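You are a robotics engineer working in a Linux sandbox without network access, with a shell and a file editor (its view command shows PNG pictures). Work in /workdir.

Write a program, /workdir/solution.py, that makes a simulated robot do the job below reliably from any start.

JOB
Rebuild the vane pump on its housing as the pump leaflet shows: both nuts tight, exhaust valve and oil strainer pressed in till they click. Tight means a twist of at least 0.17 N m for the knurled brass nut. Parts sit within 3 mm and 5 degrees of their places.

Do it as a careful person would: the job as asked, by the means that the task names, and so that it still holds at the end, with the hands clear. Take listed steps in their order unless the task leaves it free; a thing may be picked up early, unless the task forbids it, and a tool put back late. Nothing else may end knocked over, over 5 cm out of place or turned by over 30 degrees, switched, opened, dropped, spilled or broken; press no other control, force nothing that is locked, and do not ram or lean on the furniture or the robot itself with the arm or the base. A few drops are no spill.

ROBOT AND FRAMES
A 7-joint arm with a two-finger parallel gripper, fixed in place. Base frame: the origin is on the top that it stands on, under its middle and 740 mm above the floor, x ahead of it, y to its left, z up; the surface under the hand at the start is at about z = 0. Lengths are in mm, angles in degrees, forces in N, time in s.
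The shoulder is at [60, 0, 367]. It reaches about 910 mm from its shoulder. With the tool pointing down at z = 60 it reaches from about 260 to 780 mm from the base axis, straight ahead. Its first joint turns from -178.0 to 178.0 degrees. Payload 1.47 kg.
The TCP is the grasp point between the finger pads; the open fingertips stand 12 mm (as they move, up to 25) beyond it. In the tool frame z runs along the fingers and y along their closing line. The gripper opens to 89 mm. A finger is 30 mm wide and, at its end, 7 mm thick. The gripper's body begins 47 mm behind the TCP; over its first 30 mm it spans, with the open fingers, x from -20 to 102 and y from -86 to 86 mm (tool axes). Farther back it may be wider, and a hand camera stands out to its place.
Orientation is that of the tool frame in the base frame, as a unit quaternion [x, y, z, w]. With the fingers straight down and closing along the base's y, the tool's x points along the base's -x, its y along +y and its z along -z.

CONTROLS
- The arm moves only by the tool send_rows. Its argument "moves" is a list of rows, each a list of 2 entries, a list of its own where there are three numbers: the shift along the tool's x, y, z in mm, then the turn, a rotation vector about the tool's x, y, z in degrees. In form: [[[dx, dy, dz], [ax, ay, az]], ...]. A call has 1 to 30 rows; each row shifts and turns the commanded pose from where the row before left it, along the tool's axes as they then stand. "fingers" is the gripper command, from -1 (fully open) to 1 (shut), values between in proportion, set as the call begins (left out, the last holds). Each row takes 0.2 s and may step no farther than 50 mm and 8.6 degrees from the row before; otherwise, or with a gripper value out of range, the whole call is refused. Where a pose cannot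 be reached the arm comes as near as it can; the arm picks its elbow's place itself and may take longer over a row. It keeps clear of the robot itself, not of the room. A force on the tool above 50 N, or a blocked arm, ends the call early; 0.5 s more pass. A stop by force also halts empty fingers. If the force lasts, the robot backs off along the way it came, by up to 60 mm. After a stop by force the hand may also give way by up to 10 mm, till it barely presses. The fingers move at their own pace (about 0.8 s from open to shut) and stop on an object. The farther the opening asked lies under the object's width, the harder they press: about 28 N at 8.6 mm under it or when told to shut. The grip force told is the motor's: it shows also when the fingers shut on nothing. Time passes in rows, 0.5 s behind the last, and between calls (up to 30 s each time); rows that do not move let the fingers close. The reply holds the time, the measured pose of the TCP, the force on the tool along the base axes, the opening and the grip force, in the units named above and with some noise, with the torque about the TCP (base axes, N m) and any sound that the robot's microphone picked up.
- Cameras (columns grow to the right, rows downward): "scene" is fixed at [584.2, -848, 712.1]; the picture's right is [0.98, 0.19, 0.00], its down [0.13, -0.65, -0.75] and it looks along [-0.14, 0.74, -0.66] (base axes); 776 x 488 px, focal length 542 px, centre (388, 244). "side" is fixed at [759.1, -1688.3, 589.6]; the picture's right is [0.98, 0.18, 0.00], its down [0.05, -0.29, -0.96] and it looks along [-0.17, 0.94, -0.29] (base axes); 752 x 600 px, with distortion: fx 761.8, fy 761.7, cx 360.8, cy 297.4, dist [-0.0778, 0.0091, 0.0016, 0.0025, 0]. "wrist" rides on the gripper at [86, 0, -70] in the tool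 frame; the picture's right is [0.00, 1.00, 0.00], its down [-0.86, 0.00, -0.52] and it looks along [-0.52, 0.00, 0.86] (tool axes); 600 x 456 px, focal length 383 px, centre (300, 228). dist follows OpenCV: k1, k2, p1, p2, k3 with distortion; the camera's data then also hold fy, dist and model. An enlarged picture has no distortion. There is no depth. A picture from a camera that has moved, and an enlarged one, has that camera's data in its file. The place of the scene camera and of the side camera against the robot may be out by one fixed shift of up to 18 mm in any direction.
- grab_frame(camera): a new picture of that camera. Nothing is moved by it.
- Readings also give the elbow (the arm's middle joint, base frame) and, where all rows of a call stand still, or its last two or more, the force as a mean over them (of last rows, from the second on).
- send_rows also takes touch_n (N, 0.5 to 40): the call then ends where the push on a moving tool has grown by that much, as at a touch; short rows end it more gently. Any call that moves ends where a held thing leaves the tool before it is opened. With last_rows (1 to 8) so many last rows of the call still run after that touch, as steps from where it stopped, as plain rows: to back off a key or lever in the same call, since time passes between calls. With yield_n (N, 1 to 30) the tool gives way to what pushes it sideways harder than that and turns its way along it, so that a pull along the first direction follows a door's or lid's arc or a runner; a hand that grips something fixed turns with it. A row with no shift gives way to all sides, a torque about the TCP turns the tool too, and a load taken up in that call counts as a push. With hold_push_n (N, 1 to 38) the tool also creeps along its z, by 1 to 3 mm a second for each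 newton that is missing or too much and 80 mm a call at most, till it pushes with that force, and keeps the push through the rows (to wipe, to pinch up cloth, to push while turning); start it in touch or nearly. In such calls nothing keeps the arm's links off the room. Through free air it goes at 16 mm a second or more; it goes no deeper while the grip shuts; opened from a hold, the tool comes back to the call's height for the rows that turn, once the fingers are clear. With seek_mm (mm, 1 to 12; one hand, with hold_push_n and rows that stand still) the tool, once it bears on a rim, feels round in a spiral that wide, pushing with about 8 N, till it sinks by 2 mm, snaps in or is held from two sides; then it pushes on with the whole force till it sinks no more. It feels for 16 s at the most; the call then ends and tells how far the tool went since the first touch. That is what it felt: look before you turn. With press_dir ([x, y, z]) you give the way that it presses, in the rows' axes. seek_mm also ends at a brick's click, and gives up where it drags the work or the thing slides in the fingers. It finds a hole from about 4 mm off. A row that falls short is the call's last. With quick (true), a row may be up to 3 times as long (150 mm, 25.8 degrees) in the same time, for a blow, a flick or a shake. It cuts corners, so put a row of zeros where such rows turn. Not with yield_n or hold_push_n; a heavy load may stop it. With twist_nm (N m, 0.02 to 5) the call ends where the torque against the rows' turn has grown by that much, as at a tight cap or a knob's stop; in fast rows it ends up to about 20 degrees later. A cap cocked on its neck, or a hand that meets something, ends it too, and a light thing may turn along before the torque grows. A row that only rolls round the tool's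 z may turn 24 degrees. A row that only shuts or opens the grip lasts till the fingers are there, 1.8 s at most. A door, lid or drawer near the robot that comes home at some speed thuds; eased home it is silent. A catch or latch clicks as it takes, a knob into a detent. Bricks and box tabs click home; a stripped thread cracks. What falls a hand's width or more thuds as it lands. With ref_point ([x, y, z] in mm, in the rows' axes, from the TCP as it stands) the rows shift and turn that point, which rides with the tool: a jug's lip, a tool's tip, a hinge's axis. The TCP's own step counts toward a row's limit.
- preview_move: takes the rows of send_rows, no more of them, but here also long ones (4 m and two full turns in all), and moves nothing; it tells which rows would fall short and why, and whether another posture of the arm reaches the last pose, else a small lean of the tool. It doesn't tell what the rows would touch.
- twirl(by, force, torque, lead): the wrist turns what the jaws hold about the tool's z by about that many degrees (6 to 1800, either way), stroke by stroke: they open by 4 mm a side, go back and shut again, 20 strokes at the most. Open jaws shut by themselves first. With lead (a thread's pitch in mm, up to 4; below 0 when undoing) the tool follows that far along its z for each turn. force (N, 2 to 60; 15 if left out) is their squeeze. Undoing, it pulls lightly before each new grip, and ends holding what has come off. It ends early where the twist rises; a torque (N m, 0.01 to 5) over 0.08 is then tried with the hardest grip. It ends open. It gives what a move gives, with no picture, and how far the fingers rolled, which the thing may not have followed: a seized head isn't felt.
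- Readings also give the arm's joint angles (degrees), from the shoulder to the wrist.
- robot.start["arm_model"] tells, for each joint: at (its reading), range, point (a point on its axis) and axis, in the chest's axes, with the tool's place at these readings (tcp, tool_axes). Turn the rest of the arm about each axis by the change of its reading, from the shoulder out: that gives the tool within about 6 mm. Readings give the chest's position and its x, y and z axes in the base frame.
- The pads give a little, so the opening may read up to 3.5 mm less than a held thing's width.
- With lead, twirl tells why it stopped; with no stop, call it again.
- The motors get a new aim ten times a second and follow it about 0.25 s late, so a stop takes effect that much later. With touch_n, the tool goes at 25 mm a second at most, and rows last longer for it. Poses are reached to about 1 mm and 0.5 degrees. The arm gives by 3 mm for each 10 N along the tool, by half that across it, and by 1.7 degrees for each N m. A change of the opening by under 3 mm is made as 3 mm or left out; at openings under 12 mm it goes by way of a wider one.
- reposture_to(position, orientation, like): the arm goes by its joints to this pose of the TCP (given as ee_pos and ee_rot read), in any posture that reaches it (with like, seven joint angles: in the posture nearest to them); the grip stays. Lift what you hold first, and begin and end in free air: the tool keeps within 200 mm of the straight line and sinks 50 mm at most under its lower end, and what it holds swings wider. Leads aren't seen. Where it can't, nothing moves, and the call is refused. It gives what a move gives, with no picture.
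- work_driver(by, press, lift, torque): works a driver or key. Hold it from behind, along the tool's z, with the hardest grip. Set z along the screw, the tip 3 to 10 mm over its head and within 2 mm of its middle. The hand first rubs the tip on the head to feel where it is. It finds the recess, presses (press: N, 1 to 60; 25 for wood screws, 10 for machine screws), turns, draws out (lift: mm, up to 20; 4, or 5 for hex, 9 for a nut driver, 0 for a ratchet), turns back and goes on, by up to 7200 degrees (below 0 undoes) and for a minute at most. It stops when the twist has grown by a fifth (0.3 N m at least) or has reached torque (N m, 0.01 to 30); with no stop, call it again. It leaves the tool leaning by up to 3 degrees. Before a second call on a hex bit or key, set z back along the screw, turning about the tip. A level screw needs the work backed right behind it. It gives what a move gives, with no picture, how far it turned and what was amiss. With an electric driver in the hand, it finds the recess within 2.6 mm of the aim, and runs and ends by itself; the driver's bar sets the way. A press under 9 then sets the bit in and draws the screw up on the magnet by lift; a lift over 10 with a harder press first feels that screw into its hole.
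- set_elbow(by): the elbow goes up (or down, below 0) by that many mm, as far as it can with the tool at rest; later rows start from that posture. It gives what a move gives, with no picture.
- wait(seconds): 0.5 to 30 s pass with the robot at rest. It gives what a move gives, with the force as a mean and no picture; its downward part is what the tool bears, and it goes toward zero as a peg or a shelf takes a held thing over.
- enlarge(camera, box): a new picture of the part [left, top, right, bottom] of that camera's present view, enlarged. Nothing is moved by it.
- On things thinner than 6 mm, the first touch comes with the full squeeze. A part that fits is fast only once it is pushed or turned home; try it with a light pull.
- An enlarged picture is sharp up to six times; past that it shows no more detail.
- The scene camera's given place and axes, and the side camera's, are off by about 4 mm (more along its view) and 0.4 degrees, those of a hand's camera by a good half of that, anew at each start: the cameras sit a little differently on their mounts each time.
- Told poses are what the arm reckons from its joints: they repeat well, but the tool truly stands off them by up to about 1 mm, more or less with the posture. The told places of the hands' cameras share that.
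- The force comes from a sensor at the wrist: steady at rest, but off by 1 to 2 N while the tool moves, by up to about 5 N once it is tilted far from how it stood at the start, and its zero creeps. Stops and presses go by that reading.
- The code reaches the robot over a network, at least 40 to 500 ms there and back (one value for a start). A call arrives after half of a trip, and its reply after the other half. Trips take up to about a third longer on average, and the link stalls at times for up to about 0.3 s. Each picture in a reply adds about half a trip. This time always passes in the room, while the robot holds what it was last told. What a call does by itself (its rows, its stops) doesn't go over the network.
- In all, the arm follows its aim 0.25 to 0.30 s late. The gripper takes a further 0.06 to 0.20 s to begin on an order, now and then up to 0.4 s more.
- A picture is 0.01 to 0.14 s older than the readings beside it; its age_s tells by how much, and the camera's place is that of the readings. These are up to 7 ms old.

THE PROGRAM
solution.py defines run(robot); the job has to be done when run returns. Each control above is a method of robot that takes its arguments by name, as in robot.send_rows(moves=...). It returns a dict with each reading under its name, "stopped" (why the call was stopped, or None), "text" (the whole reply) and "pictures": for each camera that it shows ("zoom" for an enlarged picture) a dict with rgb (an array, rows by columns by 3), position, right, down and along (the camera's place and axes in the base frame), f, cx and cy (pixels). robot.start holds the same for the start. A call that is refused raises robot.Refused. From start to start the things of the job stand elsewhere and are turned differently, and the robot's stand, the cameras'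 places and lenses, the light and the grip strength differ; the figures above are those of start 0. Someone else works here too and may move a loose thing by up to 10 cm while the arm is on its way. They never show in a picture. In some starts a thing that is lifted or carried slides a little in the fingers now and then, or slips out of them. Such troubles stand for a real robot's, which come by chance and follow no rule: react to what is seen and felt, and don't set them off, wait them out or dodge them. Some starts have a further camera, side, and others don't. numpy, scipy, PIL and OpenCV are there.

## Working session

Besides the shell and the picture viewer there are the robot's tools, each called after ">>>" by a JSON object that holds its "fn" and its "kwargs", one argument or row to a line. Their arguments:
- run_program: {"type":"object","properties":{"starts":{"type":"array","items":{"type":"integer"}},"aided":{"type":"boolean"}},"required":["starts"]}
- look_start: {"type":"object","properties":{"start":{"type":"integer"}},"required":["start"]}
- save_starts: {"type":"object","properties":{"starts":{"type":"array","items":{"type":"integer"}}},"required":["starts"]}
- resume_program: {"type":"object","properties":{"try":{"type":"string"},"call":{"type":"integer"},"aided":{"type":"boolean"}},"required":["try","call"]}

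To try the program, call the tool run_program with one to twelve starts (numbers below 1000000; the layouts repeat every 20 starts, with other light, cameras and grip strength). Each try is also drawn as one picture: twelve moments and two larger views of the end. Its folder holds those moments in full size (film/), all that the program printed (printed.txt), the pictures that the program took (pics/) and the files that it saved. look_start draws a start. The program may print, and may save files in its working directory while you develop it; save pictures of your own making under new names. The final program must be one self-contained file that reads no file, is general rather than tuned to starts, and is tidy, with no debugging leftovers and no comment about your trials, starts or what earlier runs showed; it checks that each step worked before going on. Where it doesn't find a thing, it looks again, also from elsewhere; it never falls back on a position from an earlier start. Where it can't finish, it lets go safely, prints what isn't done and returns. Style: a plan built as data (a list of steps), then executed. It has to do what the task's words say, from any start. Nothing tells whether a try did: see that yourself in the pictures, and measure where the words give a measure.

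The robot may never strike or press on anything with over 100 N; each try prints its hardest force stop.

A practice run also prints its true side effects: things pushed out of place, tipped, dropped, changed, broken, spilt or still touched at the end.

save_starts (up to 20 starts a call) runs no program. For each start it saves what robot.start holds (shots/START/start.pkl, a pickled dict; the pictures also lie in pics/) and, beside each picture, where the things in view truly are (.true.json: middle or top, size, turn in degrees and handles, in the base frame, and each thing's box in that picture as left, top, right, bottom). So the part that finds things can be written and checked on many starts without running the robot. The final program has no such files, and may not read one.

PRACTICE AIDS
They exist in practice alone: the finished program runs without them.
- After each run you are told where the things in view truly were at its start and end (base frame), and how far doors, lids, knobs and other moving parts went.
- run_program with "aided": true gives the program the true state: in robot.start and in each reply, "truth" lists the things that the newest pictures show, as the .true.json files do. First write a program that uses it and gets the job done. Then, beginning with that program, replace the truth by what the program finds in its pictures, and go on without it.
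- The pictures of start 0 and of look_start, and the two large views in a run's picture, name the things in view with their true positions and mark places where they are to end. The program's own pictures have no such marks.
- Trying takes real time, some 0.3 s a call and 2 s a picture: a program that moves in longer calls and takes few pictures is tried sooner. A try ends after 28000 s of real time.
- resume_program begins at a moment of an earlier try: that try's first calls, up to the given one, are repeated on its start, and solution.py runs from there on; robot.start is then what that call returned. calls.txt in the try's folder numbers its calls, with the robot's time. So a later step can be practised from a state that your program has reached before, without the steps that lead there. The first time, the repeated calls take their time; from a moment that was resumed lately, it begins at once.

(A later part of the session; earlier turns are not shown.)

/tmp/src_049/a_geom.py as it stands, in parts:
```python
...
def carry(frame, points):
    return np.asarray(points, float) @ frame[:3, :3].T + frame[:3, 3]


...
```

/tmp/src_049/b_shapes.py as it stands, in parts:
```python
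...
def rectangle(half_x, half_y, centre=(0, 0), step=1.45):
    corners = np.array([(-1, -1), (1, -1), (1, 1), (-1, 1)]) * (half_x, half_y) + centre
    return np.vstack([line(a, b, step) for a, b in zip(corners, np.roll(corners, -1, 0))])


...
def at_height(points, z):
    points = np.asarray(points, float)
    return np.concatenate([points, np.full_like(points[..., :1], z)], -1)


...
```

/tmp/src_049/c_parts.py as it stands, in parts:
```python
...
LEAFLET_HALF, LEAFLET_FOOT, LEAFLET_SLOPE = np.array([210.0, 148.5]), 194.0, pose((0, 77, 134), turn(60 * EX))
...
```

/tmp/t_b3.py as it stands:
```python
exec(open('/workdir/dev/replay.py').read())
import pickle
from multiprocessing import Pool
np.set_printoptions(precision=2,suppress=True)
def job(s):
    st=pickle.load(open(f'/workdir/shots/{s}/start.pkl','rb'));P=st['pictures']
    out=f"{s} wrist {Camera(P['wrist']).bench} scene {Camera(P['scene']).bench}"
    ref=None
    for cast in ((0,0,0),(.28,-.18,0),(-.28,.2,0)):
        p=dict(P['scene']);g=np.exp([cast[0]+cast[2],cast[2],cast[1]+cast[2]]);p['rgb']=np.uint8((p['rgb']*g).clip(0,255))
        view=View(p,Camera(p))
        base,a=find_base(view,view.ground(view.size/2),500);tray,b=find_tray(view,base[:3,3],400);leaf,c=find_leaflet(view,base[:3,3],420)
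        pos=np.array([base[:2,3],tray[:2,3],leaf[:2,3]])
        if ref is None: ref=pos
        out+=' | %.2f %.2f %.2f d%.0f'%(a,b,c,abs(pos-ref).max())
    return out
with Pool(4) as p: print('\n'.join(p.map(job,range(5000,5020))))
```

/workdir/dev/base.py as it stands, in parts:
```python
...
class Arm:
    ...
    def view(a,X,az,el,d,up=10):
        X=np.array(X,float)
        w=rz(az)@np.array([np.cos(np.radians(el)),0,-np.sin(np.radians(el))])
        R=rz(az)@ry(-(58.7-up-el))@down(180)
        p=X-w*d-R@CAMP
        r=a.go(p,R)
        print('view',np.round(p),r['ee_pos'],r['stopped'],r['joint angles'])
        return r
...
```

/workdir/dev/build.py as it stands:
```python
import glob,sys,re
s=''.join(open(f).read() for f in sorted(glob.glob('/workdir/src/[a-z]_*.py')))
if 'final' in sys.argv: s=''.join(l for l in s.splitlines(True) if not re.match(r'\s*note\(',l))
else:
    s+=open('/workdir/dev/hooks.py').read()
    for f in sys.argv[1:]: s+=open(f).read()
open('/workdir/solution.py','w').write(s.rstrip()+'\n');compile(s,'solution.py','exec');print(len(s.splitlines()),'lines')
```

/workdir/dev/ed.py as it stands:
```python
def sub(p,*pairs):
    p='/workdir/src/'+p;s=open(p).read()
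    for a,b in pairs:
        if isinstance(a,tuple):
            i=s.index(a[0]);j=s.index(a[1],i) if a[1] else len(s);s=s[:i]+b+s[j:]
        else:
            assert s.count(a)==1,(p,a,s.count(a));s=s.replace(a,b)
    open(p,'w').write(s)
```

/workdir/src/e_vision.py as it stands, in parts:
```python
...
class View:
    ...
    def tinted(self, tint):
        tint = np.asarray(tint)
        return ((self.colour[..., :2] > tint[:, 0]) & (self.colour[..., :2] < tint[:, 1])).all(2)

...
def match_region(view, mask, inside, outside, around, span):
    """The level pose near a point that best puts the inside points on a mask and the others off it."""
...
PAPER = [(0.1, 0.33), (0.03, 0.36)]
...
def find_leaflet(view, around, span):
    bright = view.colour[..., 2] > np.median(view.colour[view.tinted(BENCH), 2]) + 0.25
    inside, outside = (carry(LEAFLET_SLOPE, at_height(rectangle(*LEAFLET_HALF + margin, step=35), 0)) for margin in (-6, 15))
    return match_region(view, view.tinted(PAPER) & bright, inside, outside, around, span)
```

```bash
cd /workdir && cp src/e_vision.py /tmp/e_vision_a.py && cat > /tmp/e51.py <<'EOF'
exec(open('/workdir/dev/ed.py').read())
sub('e_vision.py',
('''    inside, outside = (carry(LEAFLET_SLOPE, at_height(rectangle(*LEAFLET_HALF + margin, step=35), 0)) for margin in (-6, 15))
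    return match_region(view, view.tinted(PAPER) & bright, inside, outside, around, span)
''','''    glaring = (view.rgb.max(2) > 250) & (view.colour[..., 1] > PAPER[1][0])
    inside, outside = (carry(LEAFLET_SLOPE, at_height(rectangle(*LEAFLET_HALF + margin, step=35), 0)) for margin in (-6, 15))
    return match_region(view, view.tinted(PAPER) & bright | glaring, inside, outside, around, span)
'''))
EOF
python3 /tmp/e51.py; timeout 570 python3 /tmp/t_b3.py | cut -c1-4,44-
```

```text
5000] | 0.75 0.94 0.84 d0 | 0.75 0.89 0.86 d0 | 0.76 0.94 0.85 d3
5001] | 0.81 0.99 0.89 d0 | 0.81 0.97 0.89 d3 | 0.82 0.99 0.89 d0
5002] | 0.81 0.98 0.79 d0 | 0.80 0.80 0.79 d3 | 0.82 0.98 0.79 d0
5003] | 0.75 0.96 0.90 d0 | 0.75 0.96 0.90 d0 | 0.75 0.96 0.90 d0
5004] | 0.73 0.94 0.86 d0 | 0.73 0.89 0.86 d0 | 0.73 0.94 0.86 d0
5005] | 0.72 0.96 0.89 d0 | 0.72 0.91 0.90 d0 | 0.72 0.96 0.89 d0
5006] | 0.65 0.89 0.92 d0 | 0.65 0.89 0.92 d0 | 0.66 0.89 0.92 d0
5007] | 0.77 0.83 0.88 d0 | 0.68 0.46 0.88 d27 | 0.77 0.83 0.89 d3
5008] | 0.77 0.93 0.88 d0 | 0.77 0.92 0.88 d0 | 0.77 0.93 0.88 d0
5009] | 0.76 0.89 0.87 d0 | 0.75 0.89 0.87 d3 | 0.76 0.89 0.87 d0
5010] | 0.84 0.97 0.87 d0 | 0.84 0.97 0.88 d0 | 0.85 0.97 0.87 d0
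5011] | 0.80 0.97 0.88 d0 | 0.80 0.96 0.89 d3 | 0.80 0.97 0.88 d3
5012] | 0.77 0.84 0.88 d0 | 0.77 0.84 0.88 d3 | 0.77 0.84 0.88 d0
5013] | 0.76 0.95 0.92 d0 | 0.68 0.77 0.91 d6 | 0.76 0.95 0.93 d0
5014] | 0.70 0.91 0.88 d0 | 0.70 0.91 0.89 d0 | 0.71 0.91 0.88 d3
5015] | 0.84 0.99 0.82 d0 | 0.83 0.99 0.82 d0 | 0.83 0.99 0.82 d0
5016] | 0.74 0.96 0.89 d0 | 0.73 0.96 0.89 d0 | 0.74 0.96 0.89 d0
5017] | 0.73 0.96 0.91 d0 | 0.73 0.96 0.91 d3 | 0.73 0.96 0.91 d3
5018] | 0.69 0.91 0.88 d0 | 0.69 0.86 0.88 d6 | 0.70 0.91 0.88 d0
5019] | 0.86 0.99 0.76 d0 | 0.86 0.87 0.77 d3 | 0.87 0.99 0.77 d0
```

```bash
cd /workdir && python3 dev/build.py final && python3 dev/lint.py; cp solution.py /tmp/solution_050.py; rm -rf /tmp/src_050; cp -r src /tmp/src_050; diff /tmp/solution_049.py solution.py; wc -l solution.py; df -h /workdir | tail -1
```

```text
2545 lines
unused top ['run']
undefined []
unused local edges 153 {'eye'}
longest [(134, 1559), (134, 1810), (135, 1927), (137, 2110), (141, 2285)]
[]
693c693,696
<     """What is learnt of a camera: the error of its told pose, and the bench's colour in it."""
---
>     """What is learnt of a camera: the error of its told pose, and the bench's colour in it.
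> 
>     Whatever the camera's cast, the bench has the greenest of the picture's common colours.
>     """
698,699c701,705
<         greenish = (colours[:, :2] < -0.1).all(1) & (colours[:, 0] < np.percentile(colours[:, 0], 8) + 0.08)
<         self.bench = np.median(colours[greenish] if greenish.any() else colours, 0)[:2]
---
>         colours = colours[colours[:, 2] >= min(3.7, np.median(colours[:, 2])), :2]
>         counts = ndimage.gaussian_filter(np.histogram2d(*colours.T, bins=np.linspace(-1, 1, 101))[0], 1.5)
>         common = (np.argwhere((counts == ndimage.maximum_filter(counts, 7)) & (counts > 0.1 * counts.max())) - 49.5) / 50
>         greenest = common[(common @ (1, 0.6)).argmin()]
>         self.bench = np.median(colours[np.linalg.norm(colours - greenest, axis=1) < 0.08], 0)
960a967
>     glaring = (view.rgb.max(2) > 250) & (view.colour[..., 1] > PAPER[1][0])
962c969
<     return match_region(view, view.tinted(PAPER) & bright, inside, outside, around, span)
---
>     return match_region(view, view.tinted(PAPER) & bright | glaring, inside, outside, around, span)
2545 solution.py
/dev/vda        252G  4.9G   77G   6% /
```

>>> {"fn": "run_program", "kwargs": {
  "starts": [180,192,193,194,195,196,197,198,199,200,201,202]
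}}

```text
start 180: the program ran to its end; ended at 1298 s after 521 calls; force stops 0; side effects: none; picture: runs/051_start180/film.png
truly, at the start (base frame, mm): orange shaft seal middle [443.0, -197.0, 23.0], turned -50.0 degrees; tall slotted rotor middle [300.0, 172.0, 13.0], turned -122.0 degrees; tall stator ring middle [220.0, 25.0, 13.0], turned 148.0 degrees; tall brown vane middle [478.0, -148.0, 25.0], turned 40.0 degrees; tall brown vane middle [504.0, -179.0, 25.0], turned 40.0 degrees; short slotted rotor middle [330.0, 316.0, 8.0], turned 71.0 degrees; short stator ring middle [370.0, 63.0, 8.0], turned -129.0 degrees; short green vane middle [491.0, -58.0, 8.0], turned -149.0 degrees; short green vane middle [384.0, -281.0, 8.0], turned 27.0 degrees; flat middle plate middle [712.0, -230.0, 15.0], turned -19.0 degrees; black end cover middle [576.0, -99.0, 11.0], turned -44.0 degrees; small steel washer middle [488.0, -251.0, 21.0], turned -50.0 degrees; small steel washer middle [526.0, -297.0, 21.0], turned -50.0 degrees; knurled brass nut middle [297.0, -210.0, 8.0], turned -155.0 degrees; knurled brass nut middle [259.0, -119.0, 8.0], turned 91.0 degrees; red exhaust valve middle [587.0, -446.0, 9.0], turned -155.0 degrees
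truly, at the end (base frame, mm): orange shaft seal middle [361.0, -78.0, 31.0], turned -53.0 degrees; tall slotted rotor middle [361.0, -78.0, 47.0], turned 135.0 degrees; tall stator ring middle [364.0, -75.0, 47.0], turned -45.0 degrees; tall brown vane middle [346.0, -64.0, 47.0], turned -44.0 degrees; tall brown vane middle [376.0, -93.0, 47.0], turned -45.0 degrees; short slotted rotor middle [361.0, -78.0, 74.0], turned -45.0 degrees; short stator ring middle [363.0, -75.0, 74.0], turned -45.0 degrees; short green vane middle [347.0, -64.0, 74.0], turned 134.0 degrees; short green vane middle [375.0, -92.0, 74.0], turned -45.0 degrees; flat middle plate middle [364.0, -75.0, 63.0], turned -45.0 degrees; black end cover middle [363.0, -75.0, 93.0], turned -45.0 degrees; small steel washer middle [316.0, -52.0, 91.0], turned -43.0 degrees; small steel washer middle [386.0, -123.0, 91.0], turned -39.0 degrees; knurled brass nut middle [386.0, -123.0, 99.0], turned -136.0 degrees; knurled brass nut middle [315.0, -52.0, 99.0], turned 90.0 degrees; red exhaust valve middle [362.0, -46.0, 95.0], turned -45.0 degrees
The pump is rebuilt.

start 192: the program ran to its end; ended at 1465 s after 612 calls; force stops 0; side effects: none; picture: runs/051_start192/film.png
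truly, at the start (base frame, mm): orange shaft seal middle [596.0, 16.0, 23.0], turned -14.0 degrees; tall slotted rotor middle [167.0, 124.0, 13.0], turned -7.0 degrees; tall stator ring middle [276.0, -48.0, 13.0], turned 37.0 degrees; tall brown vane middle [596.0, 76.0, 25.0], turned 76.0 degrees; tall brown vane middle [634.0, 66.0, 25.0], turned 76.0 degrees; short slotted rotor middle [165.0, 210.0, 8.0], turned 19.0 degrees; short stator ring middle [57.0, 280.0, 8.0], turned -101.0 degrees; short green vane middle [375.0, -28.0, 8.0], turned 92.0 degrees; short green vane middle [398.0, 2.0, 8.0], turned -160.0 degrees; flat middle plate middle [724.0, 196.0, 15.0], turned -8.0 degrees; black end cover middle [556.0, 228.0, 11.0], turned 2.0 degrees; small steel washer middle [664.0, -1.0, 21.0], turned -14.0 degrees; small steel washer middle [723.0, -15.0, 21.0], turned -14.0 degrees; knurled brass nut middle [234.0, 181.0, 8.0], turned 171.0 degrees; knurled brass nut middle [302.0, 173.0, 8.0], turned -46.0 degrees; red exhaust valve middle [516.0, 50.0, 9.0], turned 140.0 degrees
truly, at the end (base frame, mm): orange shaft seal middle [411.0, 100.0, 31.0], turned -20.0 degrees; tall slotted rotor middle [410.0, 100.0, 47.0], turned 0.0 degrees; tall stator ring middle [409.0, 104.0, 47.0], turned 0.0 degrees; tall brown vane middle [389.0, 100.0, 47.0], turned 0.0 degrees; tall brown vane middle [430.0, 101.0, 47.0], turned 0.0 degrees; short slotted rotor middle [410.0, 100.0, 74.0], turned 0.0 degrees; short stator ring middle [410.0, 104.0, 74.0], turned 0.0 degrees; short green vane middle [430.0, 100.0, 74.0], turned -180.0 degrees; short green vane middle [390.0, 99.0, 74.0], turned -180.0 degrees; flat middle plate middle [410.0, 104.0, 63.0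], turned 0.0 degrees; black end cover middle [410.0, 104.0, 93.0], turned 0.0 degrees; small steel washer middle [360.0, 86.0, 91.0], turned -14.0 degrees; small steel washer middle [461.0, 86.0, 91.0], turned -11.0 degrees; knurled brass nut middle [360.0, 86.0, 99.0], turned 126.0 degrees; knurled brass nut middle [460.0, 86.0, 99.0], turned -57.0 degrees; red exhaust valve middle [389.0, 124.0, 95.0], turned -19.0 degrees
Trying again: there is no clear way for the arm.
Trying again: the end cover lies otherwise than it seemed.
The pump is rebuilt.

start 193: the program ran to its end; ended at 1598 s after 665 calls; force stops 0; side effects: none; picture: runs/051_start193/film.png
truly, at the start (base frame, mm): orange shaft seal middle [415.0, -326.0, 23.0], turned -37.0 degrees; tall slotted rotor middle [263.0, 142.0, 13.0], turned -64.0 degrees; tall stator ring middle [237.0, -73.0, 13.0], turned 46.0 degrees; tall brown vane middle [437.0, -270.0, 25.0], turned 53.0 degrees; tall brown vane middle [469.0, -294.0, 25.0], turned 53.0 degrees; short slotted rotor middle [320.0, 243.0, 8.0], turned 20.0 degrees; short stator ring middle [404.0, 42.0, 8.0], turned -37.0 degrees; short green vane middle [489.0, -140.0, 8.0], turned 47.0 degrees; short green vane middle [719.0, -371.0, 8.0], turned -159.0 degrees; flat middle plate middle [695.0, -264.0, 15.0], turned -38.0 degrees; black end cover middle [598.0, -162.0, 11.0], turned -46.0 degrees; small steel washer middle [471.0, -367.0, 21.0], turned -37.0 degrees; small steel washer middle [519.0, -403.0, 21.0], turned -37.0 degrees; knurled brass nut middle [280.0, -168.0, 8.0], turned -154.0 degrees; knurled brass nut middle [316.0, -213.0, 8.0], turned -34.0 degrees; red exhaust valve middle [483.0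, -66.0, 8.0], turned 117.0 degrees
truly, at the end (base frame, mm): orange shaft seal middle [396.0, -113.0, 31.0], turned -13.0 degrees; tall slotted rotor middle [396.0, -113.0, 47.0], turned -45.0 degrees; tall stator ring middle [398.0, -110.0, 47.0], turned -45.0 degrees; tall brown vane middle [410.0, -127.0, 47.0], turned 136.0 degrees; tall brown vane middle [381.0, -98.0, 47.0], turned 135.0 degrees; short slotted rotor middle [396.0, -113.0, 74.0], turned -45.0 degrees; short stator ring middle [399.0, -111.0, 74.0], turned -45.0 degrees; short green vane middle [382.0, -99.0, 74.0], turned -45.0 degrees; short green vane middle [410.0, -128.0, 74.0], turned 135.0 degrees; flat middle plate middle [398.0, -110.0, 63.0], turned -45.0 degrees; black end cover middle [398.0, -110.0, 93.0], turned -45.0 degrees; small steel washer middle [351.0, -88.0, 91.0], turned 1.0 degrees; small steel washer middle [422.0, -158.0, 91.0], turned -3.0 degrees; knurled brass nut middle [351.0, -88.0, 99.0], turned -9.0 degrees; knurled brass nut middle [421.0, -158.0, 99.0], turned -30.0 degrees; red exhaust valve middle [397.0, -81.0, 95.0], turned -64.0 degrees
Trying again: the tall ring lies otherwise than it seemed.
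Trying again: the tall ring has left the fingers.
Trying again: the arm stopped short (stopped in row 8: the held thing left the tool; the commanded pose is now the measured one).
Trying again: the exhaust valve has left the fingers.
The pump is rebuilt.

start 194: the program ran to its end; ended at 1552 s after 666 calls; force stops 0; side effects: none; picture: runs/051_start194/film.png
truly, at the start (base frame, mm): orange shaft seal middle [519.0, -208.0, 23.0], turned -49.0 degrees; tall slotted rotor middle [213.0, 82.0, 13.0], turned 5.0 degrees; tall stator ring middle [233.0, -73.0, 13.0], turned 63.0 degrees; tall brown vane middle [553.0, -159.0, 25.0], turned 41.0 degrees; tall brown vane middle [579.0, -189.0, 25.0], turned 41.0 degrees; short slotted rotor middle [358.0, 290.0, 8.0], turned 132.0 degrees; short stator ring middle [352.0, 113.0, 8.0], turned -36.0 degrees; short green vane middle [494.0, -317.0, 8.0], turned 118.0 degrees; short green vane middle [426.0, -258.0, 8.0], turned 115.0 degrees; flat middle plate middle [780.0, -223.0, 15.0], turned -52.0 degrees; black end cover middle [648.0, -111.0, 11.0], turned -38.0 degrees; small steel washer middle [564.0, -261.0, 21.0], turned -49.0 degrees; small steel washer middle [604.0, -306.0, 21.0], turned -49.0 degrees; knurled brass nut middle [511.0, 34.0, 8.0], turned -120.0 degrees; knurled brass nut middle [343.0, 2.0, 8.0], turned -58.0 degrees; red exhaust valve middle [741.0, -439.0, 9.0], turned 91.0 degrees
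truly, at the end (base frame, mm): orange shaft seal middle [432.0, -78.0, 31.0], turned -32.0 degrees; tall slotted rotor middle [431.0, -78.0, 47.0], turned -44.0 degrees; tall stator ring middle [433.0, -75.0, 47.0], turned -45.0 degrees; tall brown vane middle [416.0, -63.0, 47.0], turned -46.0 degrees; tall brown vane middle [445.0, -92.0, 47.0], turned -44.0 degrees; short slotted rotor middle [432.0, -78.0, 74.0], turned -45.0 degrees; short stator ring middle [434.0, -75.0, 74.0], turned -45.0 degrees; short green vane middle [417.0, -63.0, 74.0], turned 135.0 degrees; short green vane middle [446.0, -92.0, 74.0], turned -45.0 degrees; flat middle plate middle [434.0, -75.0, 63.0], turned -45.0 degrees; black end cover middle [434.0, -76.0, 93.0], turned -45.0 degrees; small steel washer middle [457.0, -123.0, 91.0], turned -36.0 degrees; small steel washer middle [387.0, -52.0, 91.0], turned -36.0 degrees; knurled brass nut middle [457.0, -123.0, 99.0], turned -148.0 degrees; knurled brass nut middle [386.0, -52.0, 99.0], turned -89.0 degrees; red exhaust valve middle [433.0, -46.0, 95.0], turned -64.0 degrees
Trying again: the arm stopped short (stopped in row 8: the held thing left the tool; the commanded pose is now the measured one).
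The pump is rebuilt.

start 195: the program ran to its end; ended at 1431 s after 560 calls; force stops 0; side effects: none; picture: runs/051_start195/film.png
truly, at the start (base frame, mm): orange shaft seal middle [509.0, -239.0, 23.0], turned -45.0 degrees; tall slotted rotor middle [299.0, -184.0, 13.0], turned -177.0 degrees; tall stator ring middle [227.0, -62.0, 13.0], turned -151.0 degrees; tall brown vane middle [540.0, -188.0, 25.0], turned 45.0 degrees; tall brown vane middle [568.0, -216.0, 25.0], turned 45.0 degrees; short slotted rotor middle [303.0, 273.0, 8.0], turned -32.0 degrees; short stator ring middle [363.0, 99.0, 8.0], turned 5.0 degrees; short green vane middle [723.0, -372.0, 8.0], turned -136.0 degrees; short green vane middle [530.0, 32.0, 8.0], turned -30.0 degrees; flat middle plate middle [782.0, -219.0, 15.0], turned -56.0 degrees; black end cover middle [602.0, -70.0, 11.0], turned 127.0 degrees; small steel washer middle [559.0, -289.0, 21.0], turned -45.0 degrees; small steel washer middle [601.0, -332.0, 21.0], turned -45.0 degrees; knurled brass nut middle [396.0, -235.0, 8.0], turned 108.0 degrees; knurled brass nut middle [470.0, 28.0, 8.0], turned 149.0 degrees; red exhaust valve middle [678.0, -175.0, 9.0], turned 177.0 degrees
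truly, at the end (base frame, mm): orange shaft seal middle [432.0, -78.0, 31.0], turned -58.0 degrees; tall slotted rotor middle [432.0, -77.0, 47.0], turned 135.0 degrees; tall stator ring middle [435.0, -75.0, 47.0], turned -45.0 degrees; tall brown vane middle [446.0, -92.0, 47.0], turned -46.0 degrees; tall brown vane middle [417.0, -63.0, 47.0], turned -43.0 degrees; short slotted rotor middle [432.0, -77.0, 74.0], turned -45.0 degrees; short stator ring middle [434.0, -75.0, 74.0], turned -45.0 degrees; short green vane middle [446.0, -92.0, 74.0], turned -45.0 degrees; short green vane middle [418.0, -63.0, 74.0], turned -45.0 degrees; flat middle plate middle [434.0, -75.0, 63.0], turned -45.0 degrees; black end cover middle [434.0, -75.0, 93.0], turned -45.0 degrees; small steel washer middle [387.0, -52.0, 91.0], turned -44.0 degrees; small steel washer middle [457.0, -123.0, 91.0], turned -47.0 degrees; knurled brass nut middle [457.0, -123.0, 99.0], turned 104.0 degrees; knurled brass nut middle [386.0, -52.0, 99.0], turned 81.0 degrees; red exhaust valve middle [434.0, -45.0, 95.0], turned -81.0 degrees
The pump is rebuilt.

start 196: the program did not end by itself; ended at 5378 s after 719 calls; force stops 0; side effects: none; picture: runs/051_start196/film.png
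truly, at the start (base frame, mm): orange shaft seal middle [509.0, -233.0, 23.0], turned -44.0 degrees; tall slotted rotor middle [169.0, 107.0, 13.0], turned -124.0 degrees; tall stator ring middle [240.0, 7.0, 13.0], turned 141.0 degrees; tall brown vane middle [539.0, -181.0, 25.0], turned 46.0 degrees; tall brown vane middle [568.0, -209.0, 25.0], turned 46.0 degrees; short slotted rotor middle [346.0, 335.0, 8.0], turned 12.0 degrees; short stator ring middle [319.0, 122.0, 8.0], turned 128.0 degrees; short green vane middle [551.0, -43.0, 8.0], turned -47.0 degrees; short green vane middle [493.0, -327.0, 8.0], turned -75.0 degrees; flat middle plate middle [772.0, -225.0, 15.0], turned -49.0 degrees; black end cover middle [634.0, -115.0, 11.0], turned -37.0 degrees; small steel washer middle [560.0, -282.0, 21.0], turned -44.0 degrees; small steel washer middle [603.0, -323.0, 21.0], turned -44.0 degrees; knurled brass nut middle [350.0, 7.0, 8.0], turned 137.0 degrees; knurled brass nut middle [563.0, 6.0, 8.0], turned -147.0 degrees; red exhaust valve middle [304.0, -170.0, 9.0], turned -148.0 degrees
truly, at the end (base frame, mm): orange shaft seal middle [432.0, -78.0, 31.0], turned -54.0 degrees; tall slotted rotor middle [431.0, -78.0, 47.0], turned -45.0 degrees; tall stator ring middle [434.0, -76.0, 47.0], turned -45.0 degrees; tall brown vane middle [446.0, -93.0, 47.0], turned -46.0 degrees; tall brown vane middle [417.0, -63.0, 47.0], turned -44.0 degrees; short slotted rotor middle [431.0, -77.0, 74.0], turned -46.0 degrees; short stator ring middle [434.0, -75.0, 74.0], turned -45.0 degrees; short green vane middle [417.0, -63.0, 74.0], turned -46.0 degrees; short green vane middle [445.0, -92.0, 74.0], turned -47.0 degrees; flat middle plate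 middle [434.0, -75.0, 63.0], turned -45.0 degrees; black end cover middle [434.0, -75.0, 93.0], turned -46.0 degrees; small steel washer middle [386.0, -53.0, 91.0], turned 9.0 degrees; small steel washer middle [457.0, -123.0, 91.0], turned -38.0 degrees; knurled brass nut middle [385.0, -251.0, 8.0], turned -29.0 degrees; knurled brass nut middle [386.0, -53.0, 99.0], turned 84.0 degrees; red exhaust valve middle [304.0, -170.0, 9.0], turned -148.0 degrees
Trying again: the short rotor is not where it was seen.
Trying again: the short rotor has left the fingers.
Trying again: the arm stopped short (stopped in row 7: the held thing left the tool; the commanded pose is now the measured one).
Trying again: the knurled nut has left the fingers.
Trying again: the knurled nut has left the fingers.
Trying again: the nut does not come tight.
Trying again: the nut does not come tight.
Trying again: the nut does not come tight.
Trying again: the nut does not come tight.
Trying again: the nut does not come tight.
Trying again: the knurled nut does not go in.
Trying again: the nut does not come tight.
Trying again: the nut does not come tight.
Trying again: the nut does not come tight.

start 197: the program ran to its end; ended at 1503 s after 616 calls; force stops 0; side effects: none; picture: runs/051_start197/film.png
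truly, at the start (base frame, mm): orange shaft seal middle [188.0, -555.0, 23.0], turned -90.0 degrees; tall slotted rotor middle [115.0, -402.0, 13.0], turned 39.0 degrees; tall stator ring middle [243.0, -266.0, 13.0], turned 4.0 degrees; tall brown vane middle [246.0, -540.0, 25.0], turned 0.0 degrees; tall brown vane middle [246.0, -580.0, 25.0], turned 0.0 degrees; short slotted rotor middle [375.0, -210.0, 8.0], turned 14.0 degrees; short stator ring middle [270.0, -134.0, 8.0], turned -107.0 degrees; short green vane middle [284.0, -453.0, 16.0], turned 60.0 degrees; short green vane middle [237.0, -498.0, 3.0], turned 10.0 degrees; flat middle plate middle [373.0, -723.0, 15.0], turned -85.0 degrees; black end cover middle [348.0, -581.0, 11.0], turned -89.0 degrees; small steel washer middle [188.0, -625.0, 21.0], turned -90.0 degrees; small steel washer middle [187.0, -685.0, 21.0], turned -90.0 degrees; knurled brass nut middle [112.0, -504.0, 8.0], turned -101.0 degrees; knurled brass nut middle [400.0, -375.0, 8.0], turned -115.0 degrees; red exhaust valve middle [392.0, -472.0, 9.0], turned -103.0 degrees
truly, at the end (base frame, mm): orange shaft seal middle [250.0, -410.0, 31.0], turned -107.0 degrees; tall slotted rotor middle [251.0, -410.0, 47.0], turned 90.0 degrees; tall stator ring middle [254.0, -410.0, 47.0], turned -90.0 degrees; tall brown vane middle [250.0, -429.0, 47.0], turned -90.0 degrees; tall brown vane middle [251.0, -390.0, 47.0], turned -91.0 degrees; short slotted rotor middle [250.0, -410.0, 74.0], turned -90.0 degrees; short stator ring middle [254.0, -411.0, 74.0], turned -90.0 degrees; short green vane middle [250.0, -430.0, 74.0], turned 90.0 degrees; short green vane middle [250.0, -390.0, 74.0], turned 89.0 degrees;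 flat middle plate middle [254.0, -410.0, 63.0], turned -90.0 degrees; black end cover middle [254.0, -410.0, 93.0], turned -90.0 degrees; small steel washer middle [236.0, -360.0, 91.0], turned -84.0 degrees; small steel washer middle [236.0, -459.0, 91.0], turned -106.0 degrees; knurled brass nut middle [236.0, -460.0, 99.0], turned -99.0 degrees; knurled brass nut middle [236.0, -360.0, 99.0], turned -131.0 degrees; red exhaust valve middle [274.0, -389.0, 95.0], turned 33.0 degrees
The pump is rebuilt.

start 198: the program ran to its end; ended at 1264 s after 522 calls; force stops 0; side effects: none; picture: runs/051_start198/film.png
truly, at the start (base frame, mm): orange shaft seal middle [429.0, -230.0, 23.0], turned -47.0 degrees; tall slotted rotor middle [194.0, -193.0, 13.0], turned 112.0 degrees; tall stator ring middle [233.0, -6.0, 13.0], turned 141.0 degrees; tall brown vane middle [462.0, -179.0, 25.0], turned 43.0 degrees; tall brown vane middle [489.0, -208.0, 25.0], turned 43.0 degrees; short slotted rotor middle [351.0, 268.0, 8.0], turned -83.0 degrees; short stator ring middle [313.0, 103.0, 8.0], turned -128.0 degrees; short green vane middle [361.0, -268.0, 8.0], turned -107.0 degrees; short green vane middle [255.0, -163.0, 8.0], turned 171.0 degrees; flat middle plate middle [715.0, -205.0, 15.0], turned -45.0 degrees; black end cover middle [541.0, -94.0, 11.0], turned -52.0 degrees; small steel washer middle [477.0, -281.0, 21.0], turned -47.0 degrees; small steel washer middle [518.0, -325.0, 21.0], turned -47.0 degrees; knurled brass nut middle [232.0, -130.0, 8.0], turned 54.0 degrees; knurled brass nut middle [406.0, 25.0, 8.0], turned -106.0 degrees; red exhaust valve middle [334.0, -211.0, 8.0], turned 111.0 degrees
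truly, at the end (base frame, mm): orange shaft seal middle [361.0, -78.0, 31.0], turned -30.0 degrees; tall slotted rotor middle [360.0, -77.0, 47.0], turned 134.0 degrees; tall stator ring middle [363.0, -75.0, 47.0], turned -46.0 degrees; tall brown vane middle [346.0, -63.0, 47.0], turned -44.0 degrees; tall brown vane middle [375.0, -92.0, 47.0], turned -45.0 degrees; short slotted rotor middle [360.0, -77.0, 74.0], turned 135.0 degrees; short stator ring middle [364.0, -75.0, 74.0], turned -45.0 degrees; short green vane middle [375.0, -92.0, 74.0], turned -45.0 degrees; short green vane middle [346.0, -63.0, 74.0], turned 135.0 degrees; flat middle plate middle [363.0, -76.0, 63.0], turned -45.0 degrees; black end cover middle [363.0, -75.0, 93.0], turned -45.0 degrees; small steel washer middle [387.0, -123.0, 91.0], turned -45.0 degrees; small steel washer middle [315.0, -53.0, 91.0], turned -44.0 degrees; knurled brass nut middle [315.0, -52.0, 99.0], turned 52.0 degrees; knurled brass nut middle [386.0, -123.0, 99.0], turned -121.0 degrees; red exhaust valve middle [362.0, -46.0, 95.0], turned -98.0 degrees
Trying again: the knurled nut is not where it was seen.
The pump is rebuilt.

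start 199: the program ran to its end; ended at 1615 s after 588 calls; force stops 0; side effects: none; picture: runs/051_start199/film.png
truly, at the start (base frame, mm): orange shaft seal middle [185.0, -415.0, 23.0], turned -90.0 degrees; tall slotted rotor middle [104.0, -253.0, 13.0], turned 170.0 degrees; tall stator ring middle [202.0, -18.0, 13.0], turned 93.0 degrees; tall brown vane middle [242.0, -400.0, 25.0], turned 0.0 degrees; tall brown vane middle [243.0, -440.0, 25.0], turned 0.0 degrees; short slotted rotor middle [341.0, 91.0, 8.0], turned 110.0 degrees; short stator ring middle [361.0, -74.0, 8.0], turned 34.0 degrees; short green vane middle [287.0, -170.0, 8.0], turned -26.0 degrees; short green vane middle [147.0, -313.0, 8.0], turned -42.0 degrees; flat middle plate middle [375.0, -608.0, 15.0], turned -83.0 degrees; black end cover middle [351.0, -417.0, 11.0], turned -76.0 degrees; small steel washer middle [185.0, -485.0, 21.0], turned -90.0 degrees; small steel washer middle [185.0, -545.0, 21.0], turned -90.0 degrees; knurled brass nut middle [386.0, -304.0, 8.0], turned -177.0 degrees; knurled brass nut middle [171.0, -204.0, 8.0], turned -50.0 degrees; red exhaust valve middle [488.0, -488.0, 9.0], turned 73.0 degrees
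truly, at the end (base frame, mm): orange shaft seal middle [250.0, -260.0, 31.0], turned -107.0 degrees; tall slotted rotor middle [250.0, -260.0, 47.0], turned 90.0 degrees; tall stator ring middle [254.0, -260.0, 47.0], turned -90.0 degrees; tall brown vane middle [250.0, -280.0, 47.0], turned -90.0 degrees; tall brown vane middle [250.0, -240.0, 47.0], turned -91.0 degrees; short slotted rotor middle [250.0, -260.0, 74.0], turned 90.0 degrees; short stator ring middle [254.0, -260.0, 74.0], turned -90.0 degrees; short green vane middle [250.0, -280.0, 74.0], turned 90.0 degrees; short green vane middle [250.0, -241.0, 74.0], turned -90.0 degrees; flat middle plate middle [254.0, -260.0, 63.0], turned -90.0 degrees; black end cover middle [254.0, -260.0, 93.0], turned -90.0 degrees; small steel washer middle [236.0, -210.0, 91.0], turned -75.0 degrees; small steel washer middle [236.0, -310.0, 91.0], turned -89.0 degrees; knurled brass nut middle [236.0, -310.0, 99.0], turned 156.0 degrees; knurled brass nut middle [236.0, -210.0, 99.0], turned -124.0 degrees; red exhaust valve middle [274.0, -239.0, 95.0], turned 75.0 degrees
Trying again: the brown vane lies otherwise than it seemed.
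Trying again: the fingers met something beside the short ring.
The pump is rebuilt.

start 200: the program ran to its end; ended at 1506 s after 593 calls; force stops 0; side effects: none; picture: runs/051_start200/film.png
truly, at the start (base frame, mm): orange shaft seal middle [443.0, -197.0, 23.0], turned -50.0 degrees; tall slotted rotor middle [300.0, 172.0, 13.0], turned -122.0 degrees; tall stator ring middle [220.0, 25.0, 13.0], turned 148.0 degrees; tall brown vane middle [478.0, -148.0, 25.0], turned 40.0 degrees; tall brown vane middle [504.0, -179.0, 25.0], turned 40.0 degrees; short slotted rotor middle [330.0, 316.0, 8.0], turned 71.0 degrees; short stator ring middle [370.0, 63.0, 8.0], turned -129.0 degrees; short green vane middle [491.0, -58.0, 8.0], turned -149.0 degrees; short green vane middle [384.0, -281.0, 8.0], turned 27.0 degrees; flat middle plate middle [712.0, -230.0, 15.0], turned -19.0 degrees; black end cover middle [576.0, -99.0, 11.0], turned -44.0 degrees; small steel washer middle [488.0, -251.0, 21.0], turned -50.0 degrees; small steel washer middle [526.0, -297.0, 21.0], turned -50.0 degrees; knurled brass nut middle [297.0, -210.0, 8.0], turned -155.0 degrees; knurled brass nut middle [259.0, -119.0, 8.0], turned 91.0 degrees; red exhaust valve middle [587.0, -446.0, 9.0], turned -155.0 degrees
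truly, at the end (base frame, mm): orange shaft seal middle [361.0, -78.0, 31.0], turned -45.0 degrees; tall slotted rotor middle [361.0, -78.0, 47.0], turned 135.0 degrees; tall stator ring middle [364.0, -75.0, 47.0], turned -45.0 degrees; tall brown vane middle [346.0, -63.0, 47.0], turned -46.0 degrees; tall brown vane middle [376.0, -93.0, 47.0], turned -46.0 degrees; short slotted rotor middle [361.0, -78.0, 74.0], turned -45.0 degrees; short stator ring middle [364.0, -75.0, 74.0], turned -45.0 degrees; short green vane middle [347.0, -64.0, 74.0], turned 135.0 degrees; short green vane middle [375.0, -92.0, 74.0], turned -45.0 degrees; flat middle plate middle [364.0, -75.0, 63.0], turned -45.0 degrees; black end cover middle [364.0, -75.0, 93.0], turned -45.0 degrees; small steel washer middle [386.0, -123.0, 91.0], turned -43.0 degrees; small steel washer middle [315.0, -52.0, 91.0], turned -32.0 degrees; knurled brass nut middle [315.0, -52.0, 99.0], turned -153.0 degrees; knurled brass nut middle [386.0, -123.0, 99.0], turned 56.0 degrees; red exhaust valve middle [363.0, -46.0, 95.0], turned -134.0 degrees
Trying again: the tall ring has left the fingers.
The pump is rebuilt.

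start 201: the program ran to its end; ended at 1325 s after 552 calls; force stops 0; side effects: none; picture: runs/051_start201/film.png
truly, at the start (base frame, mm): orange shaft seal middle [496.0, -218.0, 23.0], turned -49.0 degrees; tall slotted rotor middle [219.0, 7.0, 13.0], turned -55.0 degrees; tall stator ring middle [259.0, -169.0, 13.0], turned -60.0 degrees; tall brown vane middle [531.0, -168.0, 25.0], turned 41.0 degrees; tall brown vane middle [557.0, -199.0, 25.0], turned 41.0 degrees; short slotted rotor middle [156.0, 216.0, 8.0], turned 20.0 degrees; short stator ring middle [365.0, 153.0, 8.0], turned -69.0 degrees; short green vane middle [414.0, -135.0, 16.0], turned -130.0 degrees; short green vane middle [487.0, -322.0, 8.0], turned -111.0 degrees; flat middle plate middle [727.0, -216.0, 15.0], turned -62.0 degrees; black end cover middle [628.0, -90.0, 11.0], turned -48.0 degrees; small steel washer middle [542.0, -271.0, 21.0], turned -49.0 degrees; small steel washer middle [581.0, -316.0, 21.0], turned -49.0 degrees; knurled brass nut middle [508.0, -23.0, 8.0], turned 0.0 degrees; knurled brass nut middle [484.0, 88.0, 8.0], turned -176.0 degrees; red exhaust valve middle [444.0, -434.0, 9.0], turned -152.0 degrees
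truly, at the end (base frame, mm): orange shaft seal middle [432.0, -77.0, 31.0], turned -40.0 degrees; tall slotted rotor middle [431.0, -78.0, 47.0], turned -45.0 degrees; tall stator ring middle [434.0, -75.0, 47.0], turned -45.0 degrees; tall brown vane middle [417.0, -64.0, 47.0], turned -45.0 degrees; tall brown vane middle [446.0, -93.0, 47.0], turned -45.0 degrees; short slotted rotor middle [431.0, -77.0, 74.0], turned -45.0 degrees; short stator ring middle [435.0, -75.0, 74.0], turned -45.0 degrees; short green vane middle [417.0, -63.0, 74.0], turned 135.0 degrees; short green vane middle [446.0, -92.0, 74.0], turned -45.0 degrees; flat middle plate middle [434.0, -75.0, 63.0], turned -45.0 degrees; black end cover middle [434.0, -75.0, 93.0], turned -45.0 degrees; small steel washer middle [457.0, -123.0, 91.0], turned -40.0 degrees; small steel washer middle [386.0, -52.0, 91.0], turned -36.0 degrees; knurled brass nut middle [386.0, -52.0, 99.0], turned -61.0 degrees; knurled brass nut middle [457.0, -123.0, 99.0], turned 172.0 degrees; red exhaust valve middle [434.0, -46.0, 95.0], turned 119.0 degrees
Trying again: the brown vane lies otherwise than it seemed.
The pump is rebuilt.

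start 202: the program ran to its end; ended at 2506 s after 1134 calls; force stops 0; side effects: none; picture: runs/051_start202/film.png
truly, at the start (base frame, mm): orange shaft seal middle [570.0, 192.0, 23.0], turned -3.0 degrees; tall slotted rotor middle [323.0, 130.0, 13.0], turned 101.0 degrees; tall stator ring middle [258.0, 229.0, 13.0], turned -12.0 degrees; tall brown vane middle [558.0, 251.0, 25.0], turned 87.0 degrees; tall brown vane middle [598.0, 249.0, 25.0], turned 87.0 degrees; short slotted rotor middle [63.0, 382.0, 8.0], turned -87.0 degrees; short stator ring middle [235.0, 346.0, 8.0], turned 10.0 degrees; short green vane middle [837.0, 198.0, 8.0], turned 145.0 degrees; short green vane middle [480.0, 146.0, 8.0], turned -135.0 degrees; flat middle plate middle [720.0, 406.0, 15.0], turned -5.0 degrees; black end cover middle [572.0, 368.0, 11.0], turned 12.0 degrees; small steel washer middle [640.0, 189.0, 21.0], turned -3.0 degrees; small steel washer middle [700.0, 186.0, 21.0], turned -3.0 degrees; knurled brass nut middle [132.0, 245.0, 8.0], turned 172.0 degrees; knurled brass nut middle [123.0, 383.0, 8.0], turned 96.0 degrees; red exhaust valve middle [438.0, 71.0, 8.0], turned -98.0 degrees
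truly, at the end (base frame, mm): orange shaft seal middle [411.0, 250.0, 31.0], turned 7.0 degrees; tall slotted rotor middle [410.0, 250.0, 47.0], turned 180.0 degrees; tall stator ring middle [410.0, 254.0, 47.0], turned 0.0 degrees; tall brown vane middle [431.0, 250.0, 47.0], turned 179.0 degrees; tall brown vane middle [390.0, 250.0, 47.0], turned 0.0 degrees; short slotted rotor middle [410.0, 250.0, 74.0], turned 180.0 degrees; short stator ring middle [410.0, 254.0, 74.0], turned 0.0 degrees; short green vane middle [430.0, 250.0, 74.0], turned -179.0 degrees; short green vane middle [389.0, 250.0, 74.0], turned 180.0 degrees; flat middle plate middle [410.0, 253.0, 63.0], turned 0.0 degrees; black end cover middle [410.0, 254.0, 93.0], turned 0.0 degrees; small steel washer middle [359.0, 236.0, 91.0], turned 26.0 degrees; small steel washer middle [460.0, 236.0, 91.0], turned 2.0 degrees; knurled brass nut middle [360.0, 236.0, 99.0], turned 101.0 degrees; knurled brass nut middle [460.0, 236.0, 99.0], turned -4.0 degrees; red exhaust valve middle [438.0, 71.0, 8.0], turned -98.0 degrees
Trying again: the knurled nut has left the fingers.
Trying again: the oil strainer has left the fingers.
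Giving up: no oil strainer is to be seen.
Not done: oil strainer, exhaust valve.
```

```bash
cd /workdir; ls runs/051_start196 runs/051_start202; cat runs/051_start196/printed.txt | tail; sed -n 440,520p src/i_work.py; sed -n 575,640p src/i_work.py; cat src/z_run.py
```

```text
runs/051_start196:
calls.txt
film
film.png
pics
printed.txt
solution.py

runs/051_start202:
calls.txt
film
film.png
pics
printed.txt
solution.py
Trying again: the knurled nut has left the fingers.
Trying again: the nut does not come tight.
Trying again: the nut does not come tight.
Trying again: the nut does not come tight.
Trying again: the nut does not come tight.
Trying again: the nut does not come tight.
Trying again: the knurled nut does not go in.
Trying again: the nut does not come tight.
Trying again: the nut does not come tight.
Trying again: the nut does not come tight.
        astray = np.linalg.norm((carry(hand.frame, skin) - carry(self.goal, skin))[skin[:, 2] < 1, :2], axis=1).max()
        note('  astray', astray)
        if step.kind.flat and astray > 2.5:
            self.draw_back(step)
            self.offer(step)

    def work_in(self, step):
        """Works a stuck part down, turning it so that the fingers move away from the studs."""
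        askew = wrap(bearing(self.pump[:3, 1]) - bearing(self.arm.aim[:3, 1]), 180)
        pivot = pose(self.hand.frame[:3, 3])
        self.arm.worm(step.push, pivot @ pose(yaw=np.copysign(step.twist, askew)) @ inverse(pivot))

    def is_down(self, step):
        self.hand.check_grip()
        return self.height(step) < step.carried + step.leeway

    def fingertips_over(self, point, heading, opening):
        """The upright tool pose with the fingertips at a point of the pump's frame."""
        return tool_pose(carry(self.pump, point) + EZ * tip_length(opening), heading)

    def fingertip_height(self):
        return self.arm.tool[2, 3] - tip_length(self.arm.opening) - self.pump[2, 3]

    def reach_for(self, point, opening, headings):
        """Brings the empty hand, upright, with its fingertips to a point of the pump's frame."""
        arm, obstacles = self.arm, self.bench.obstacles()
        self.hand.withdraw()
        arm.open_to(opening)
        for heading in headings:
            tool = self.fingertips_over(point, heading, opening)
            with suppress(NoWay):
                if obstacles.hand_room(hand_at(opening), tool) > 1:
                    arm.travel(shifted(tool, EZ * max(10, STUD_TOP + 25 - point[2])), obstacles, onward=[tool])
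                    return arm.move(tool, 50)
        raise Trouble("there is no room for the hand at the pump")

    def touch_top(self, step, height):
        """Lowers the fingertips onto a part that stands up to that height above its seat."""
        arm = self.arm
        headings = bearing(self.pump[:3, 0]) + np.array([0, 180, 30, 210, -30, 150])
        headings = sorted(headings, key=lambda heading: abs(wrap(heading - arm.kinematics.azimuth(self.pump))) > 90)
        self.reach_for(carry(self.seat_of(step), step.kind.face + EZ * (height + 4.5)), step.straddle, headings)
        arm.feel(shifted(arm.aim, -EZ * (height + 6)), 7, 3)

    def press_flush(self, step):
        """Pushes the seal into its recess; the harder it was pushed, the more the arm's own error is allowed for."""
        self.touch_top(step, step.proud + 1)
        for force, leeway in ((26, 1.0), (40, 2.2)):
            self.arm.bear(force)
            note('press', force, self.fingertip_height(), self.arm.force)
            if self.fingertip_height() < HOUSING.solids[0].high + leeway:
                return
        raise Trouble("the seal does not go flush")

    def tighten(self, step):
        """Runs a nut down its thread till the twist is well over what counts as tight, then snugs it with the hardest grip."""
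        arm = self.arm
        headings = arm.kinematics.azimuth(self.pump) + np.array([40, 0, 80])
        self.reach_for(np.add(step.seat, EZ * (step.proud + 7)), 35, headings)
        for _ in range(8):
            reply = arm.take_in(self.robot.twirl(by=1800, force=15, torque=NUT_TWIST, lead=NUT_LEAD))
            note('twirl', self.fingertip_height(), arm.joints, arm.opening, arm.force)
            if "torque asked for" in (reply["stopped"] or ""):
                for _ in range(2):
                    arm.take_in(self.robot.twirl(by=60, force=60, torque=SNUG_TWIST, lead=NUT_LEAD))
                    note('snug', self.fingertip_height(), arm.joints, arm.opening, arm.force)
                return
            if self.fingertip_height() < step.seat[2] + 2:
                break
        raise Trouble("the nut does not come tight")

    def start_in(self, step):
        """Pushes a held plug into its port; where it stays up on the rim, draws it back and inserts it afresh."""
        arm = self.arm
        for again in range(3):
            if again:
                self.draw_back(step)
                self.insert(step)
            arm.bear(26, lambda: arm.clicked or self.height(step) < -2)
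            note('push', self.height(step), arm.force, arm.opening, arm.clicked)
            if arm.clicked or self.height(step) < step.proud - 0.9:
                finished = False
                if not part:
                    note('fetch', brought)
                    brought = False
                    self.fetch(step)
                    brought, self.arm.clicked = True, False
                    self.insert(step)
                elif self.rise_of(part, step) > step.proud + 1.5:
                    note('TAMP', self.rise_of(part, step))
                    self.touch_top(step, self.rise_of(part, step))
                    self.arm.bear(12)
                if step.finish:
                    step.finish(self, step)
                hand.release()
                finished = True
            except (Trouble, self.robot.Refused) as trouble:
                print(f"Trying again: {trouble}.")
                note('TROUBLE', trouble)
                self.finder.fallen.add(step.kind)
        raise Trouble(f"the {step.kind.name} could not be fitted")


# ---------------------------------------------------------------- the plan

def stage(rotor, ring, vane, level, height, drop):
    return [Step(rotor, (0, 0, level), mouth=SHAFT_TOP - level, straddle=24),
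            Step(ring, (0, 0, level), mouth=STUD_TOP - level, straddle=66),
            *(Step(vane, (x, 0, level), mouth=height, drop=drop, host=rotor) for x in (-19.9, 19.9))]


def make_plan():
    """The leaflet's steps, in its order."""
    return [Step(SEAL, (0, 0, 28), mouth=57, proud=5.2, drop=5.3, leeway=5, straddle=17.5,
                 finish=Fitter.press_flush, push=4, twist=4),
            *stage(TALL_ROTOR, TALL_RING, BROWN_VANE, level=34, height=26, drop=13.8),
            Step(PLATE, (0, 0, 60), mouth=STUD_TOP - 60, drop=4.2, leeway=4, straddle=40),
            *stage(SHORT_ROTOR, SHORT_RING, GREEN_VANE, level=66, height=16, drop=11.1),
            Step(COVER, (0, 0, 82), mouth=STUD_TOP - 82, straddle=40),
            *(Step(WASHER, (*stud, 90), mouth=STUD_TOP - 90, drop=8.2, leeway=7, straddle=9, tippy=True) for stud in STUDS),
            *(Step(NUT, (*stud, 91.6), mouth=STUD_TOP - 91.6, proud=5.5, straddle=9, finish=Fitter.tighten) for stud in STUDS),
            Step(STRAINER, (*STRAINER_PORT, 90), mouth=7, proud=4.2, finish=Fitter.press_in, host=COVER, tippy=True),
            Step(VALVE, (*VALVE_PORT, 90), mouth=7, proud=4.6, finish=Fitter.press_in, host=COVER, push=15, tippy=True)]


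def execute(fitter, plan):
    """Does the steps in their order; gives those that are left undone."""
    left = list(plan)
    try:
        fitter.finder.take_stock()
        while left:
            note('=====', left[0].kind.name, fitter)
            fitter.carry_out(left[0])
            left.pop(0)
    except (Trouble, Missing, fitter.robot.Refused) as trouble:
        print(f"Giving up: {trouble}.")
    return left


def run(robot):
    plan = make_plan()
    fitter = Fitter(robot, [step.kind for step in plan])
    left = execute(fitter, plan)
    for leave in (fitter.hand.get_clear, fitter.hand.stand_back):
        with suppress(Trouble, robot.Refused):
            leave()
    print(f"Not done: {', '.join(step.kind.name for step in left)}." if left else "The pump is rebuilt.")
```

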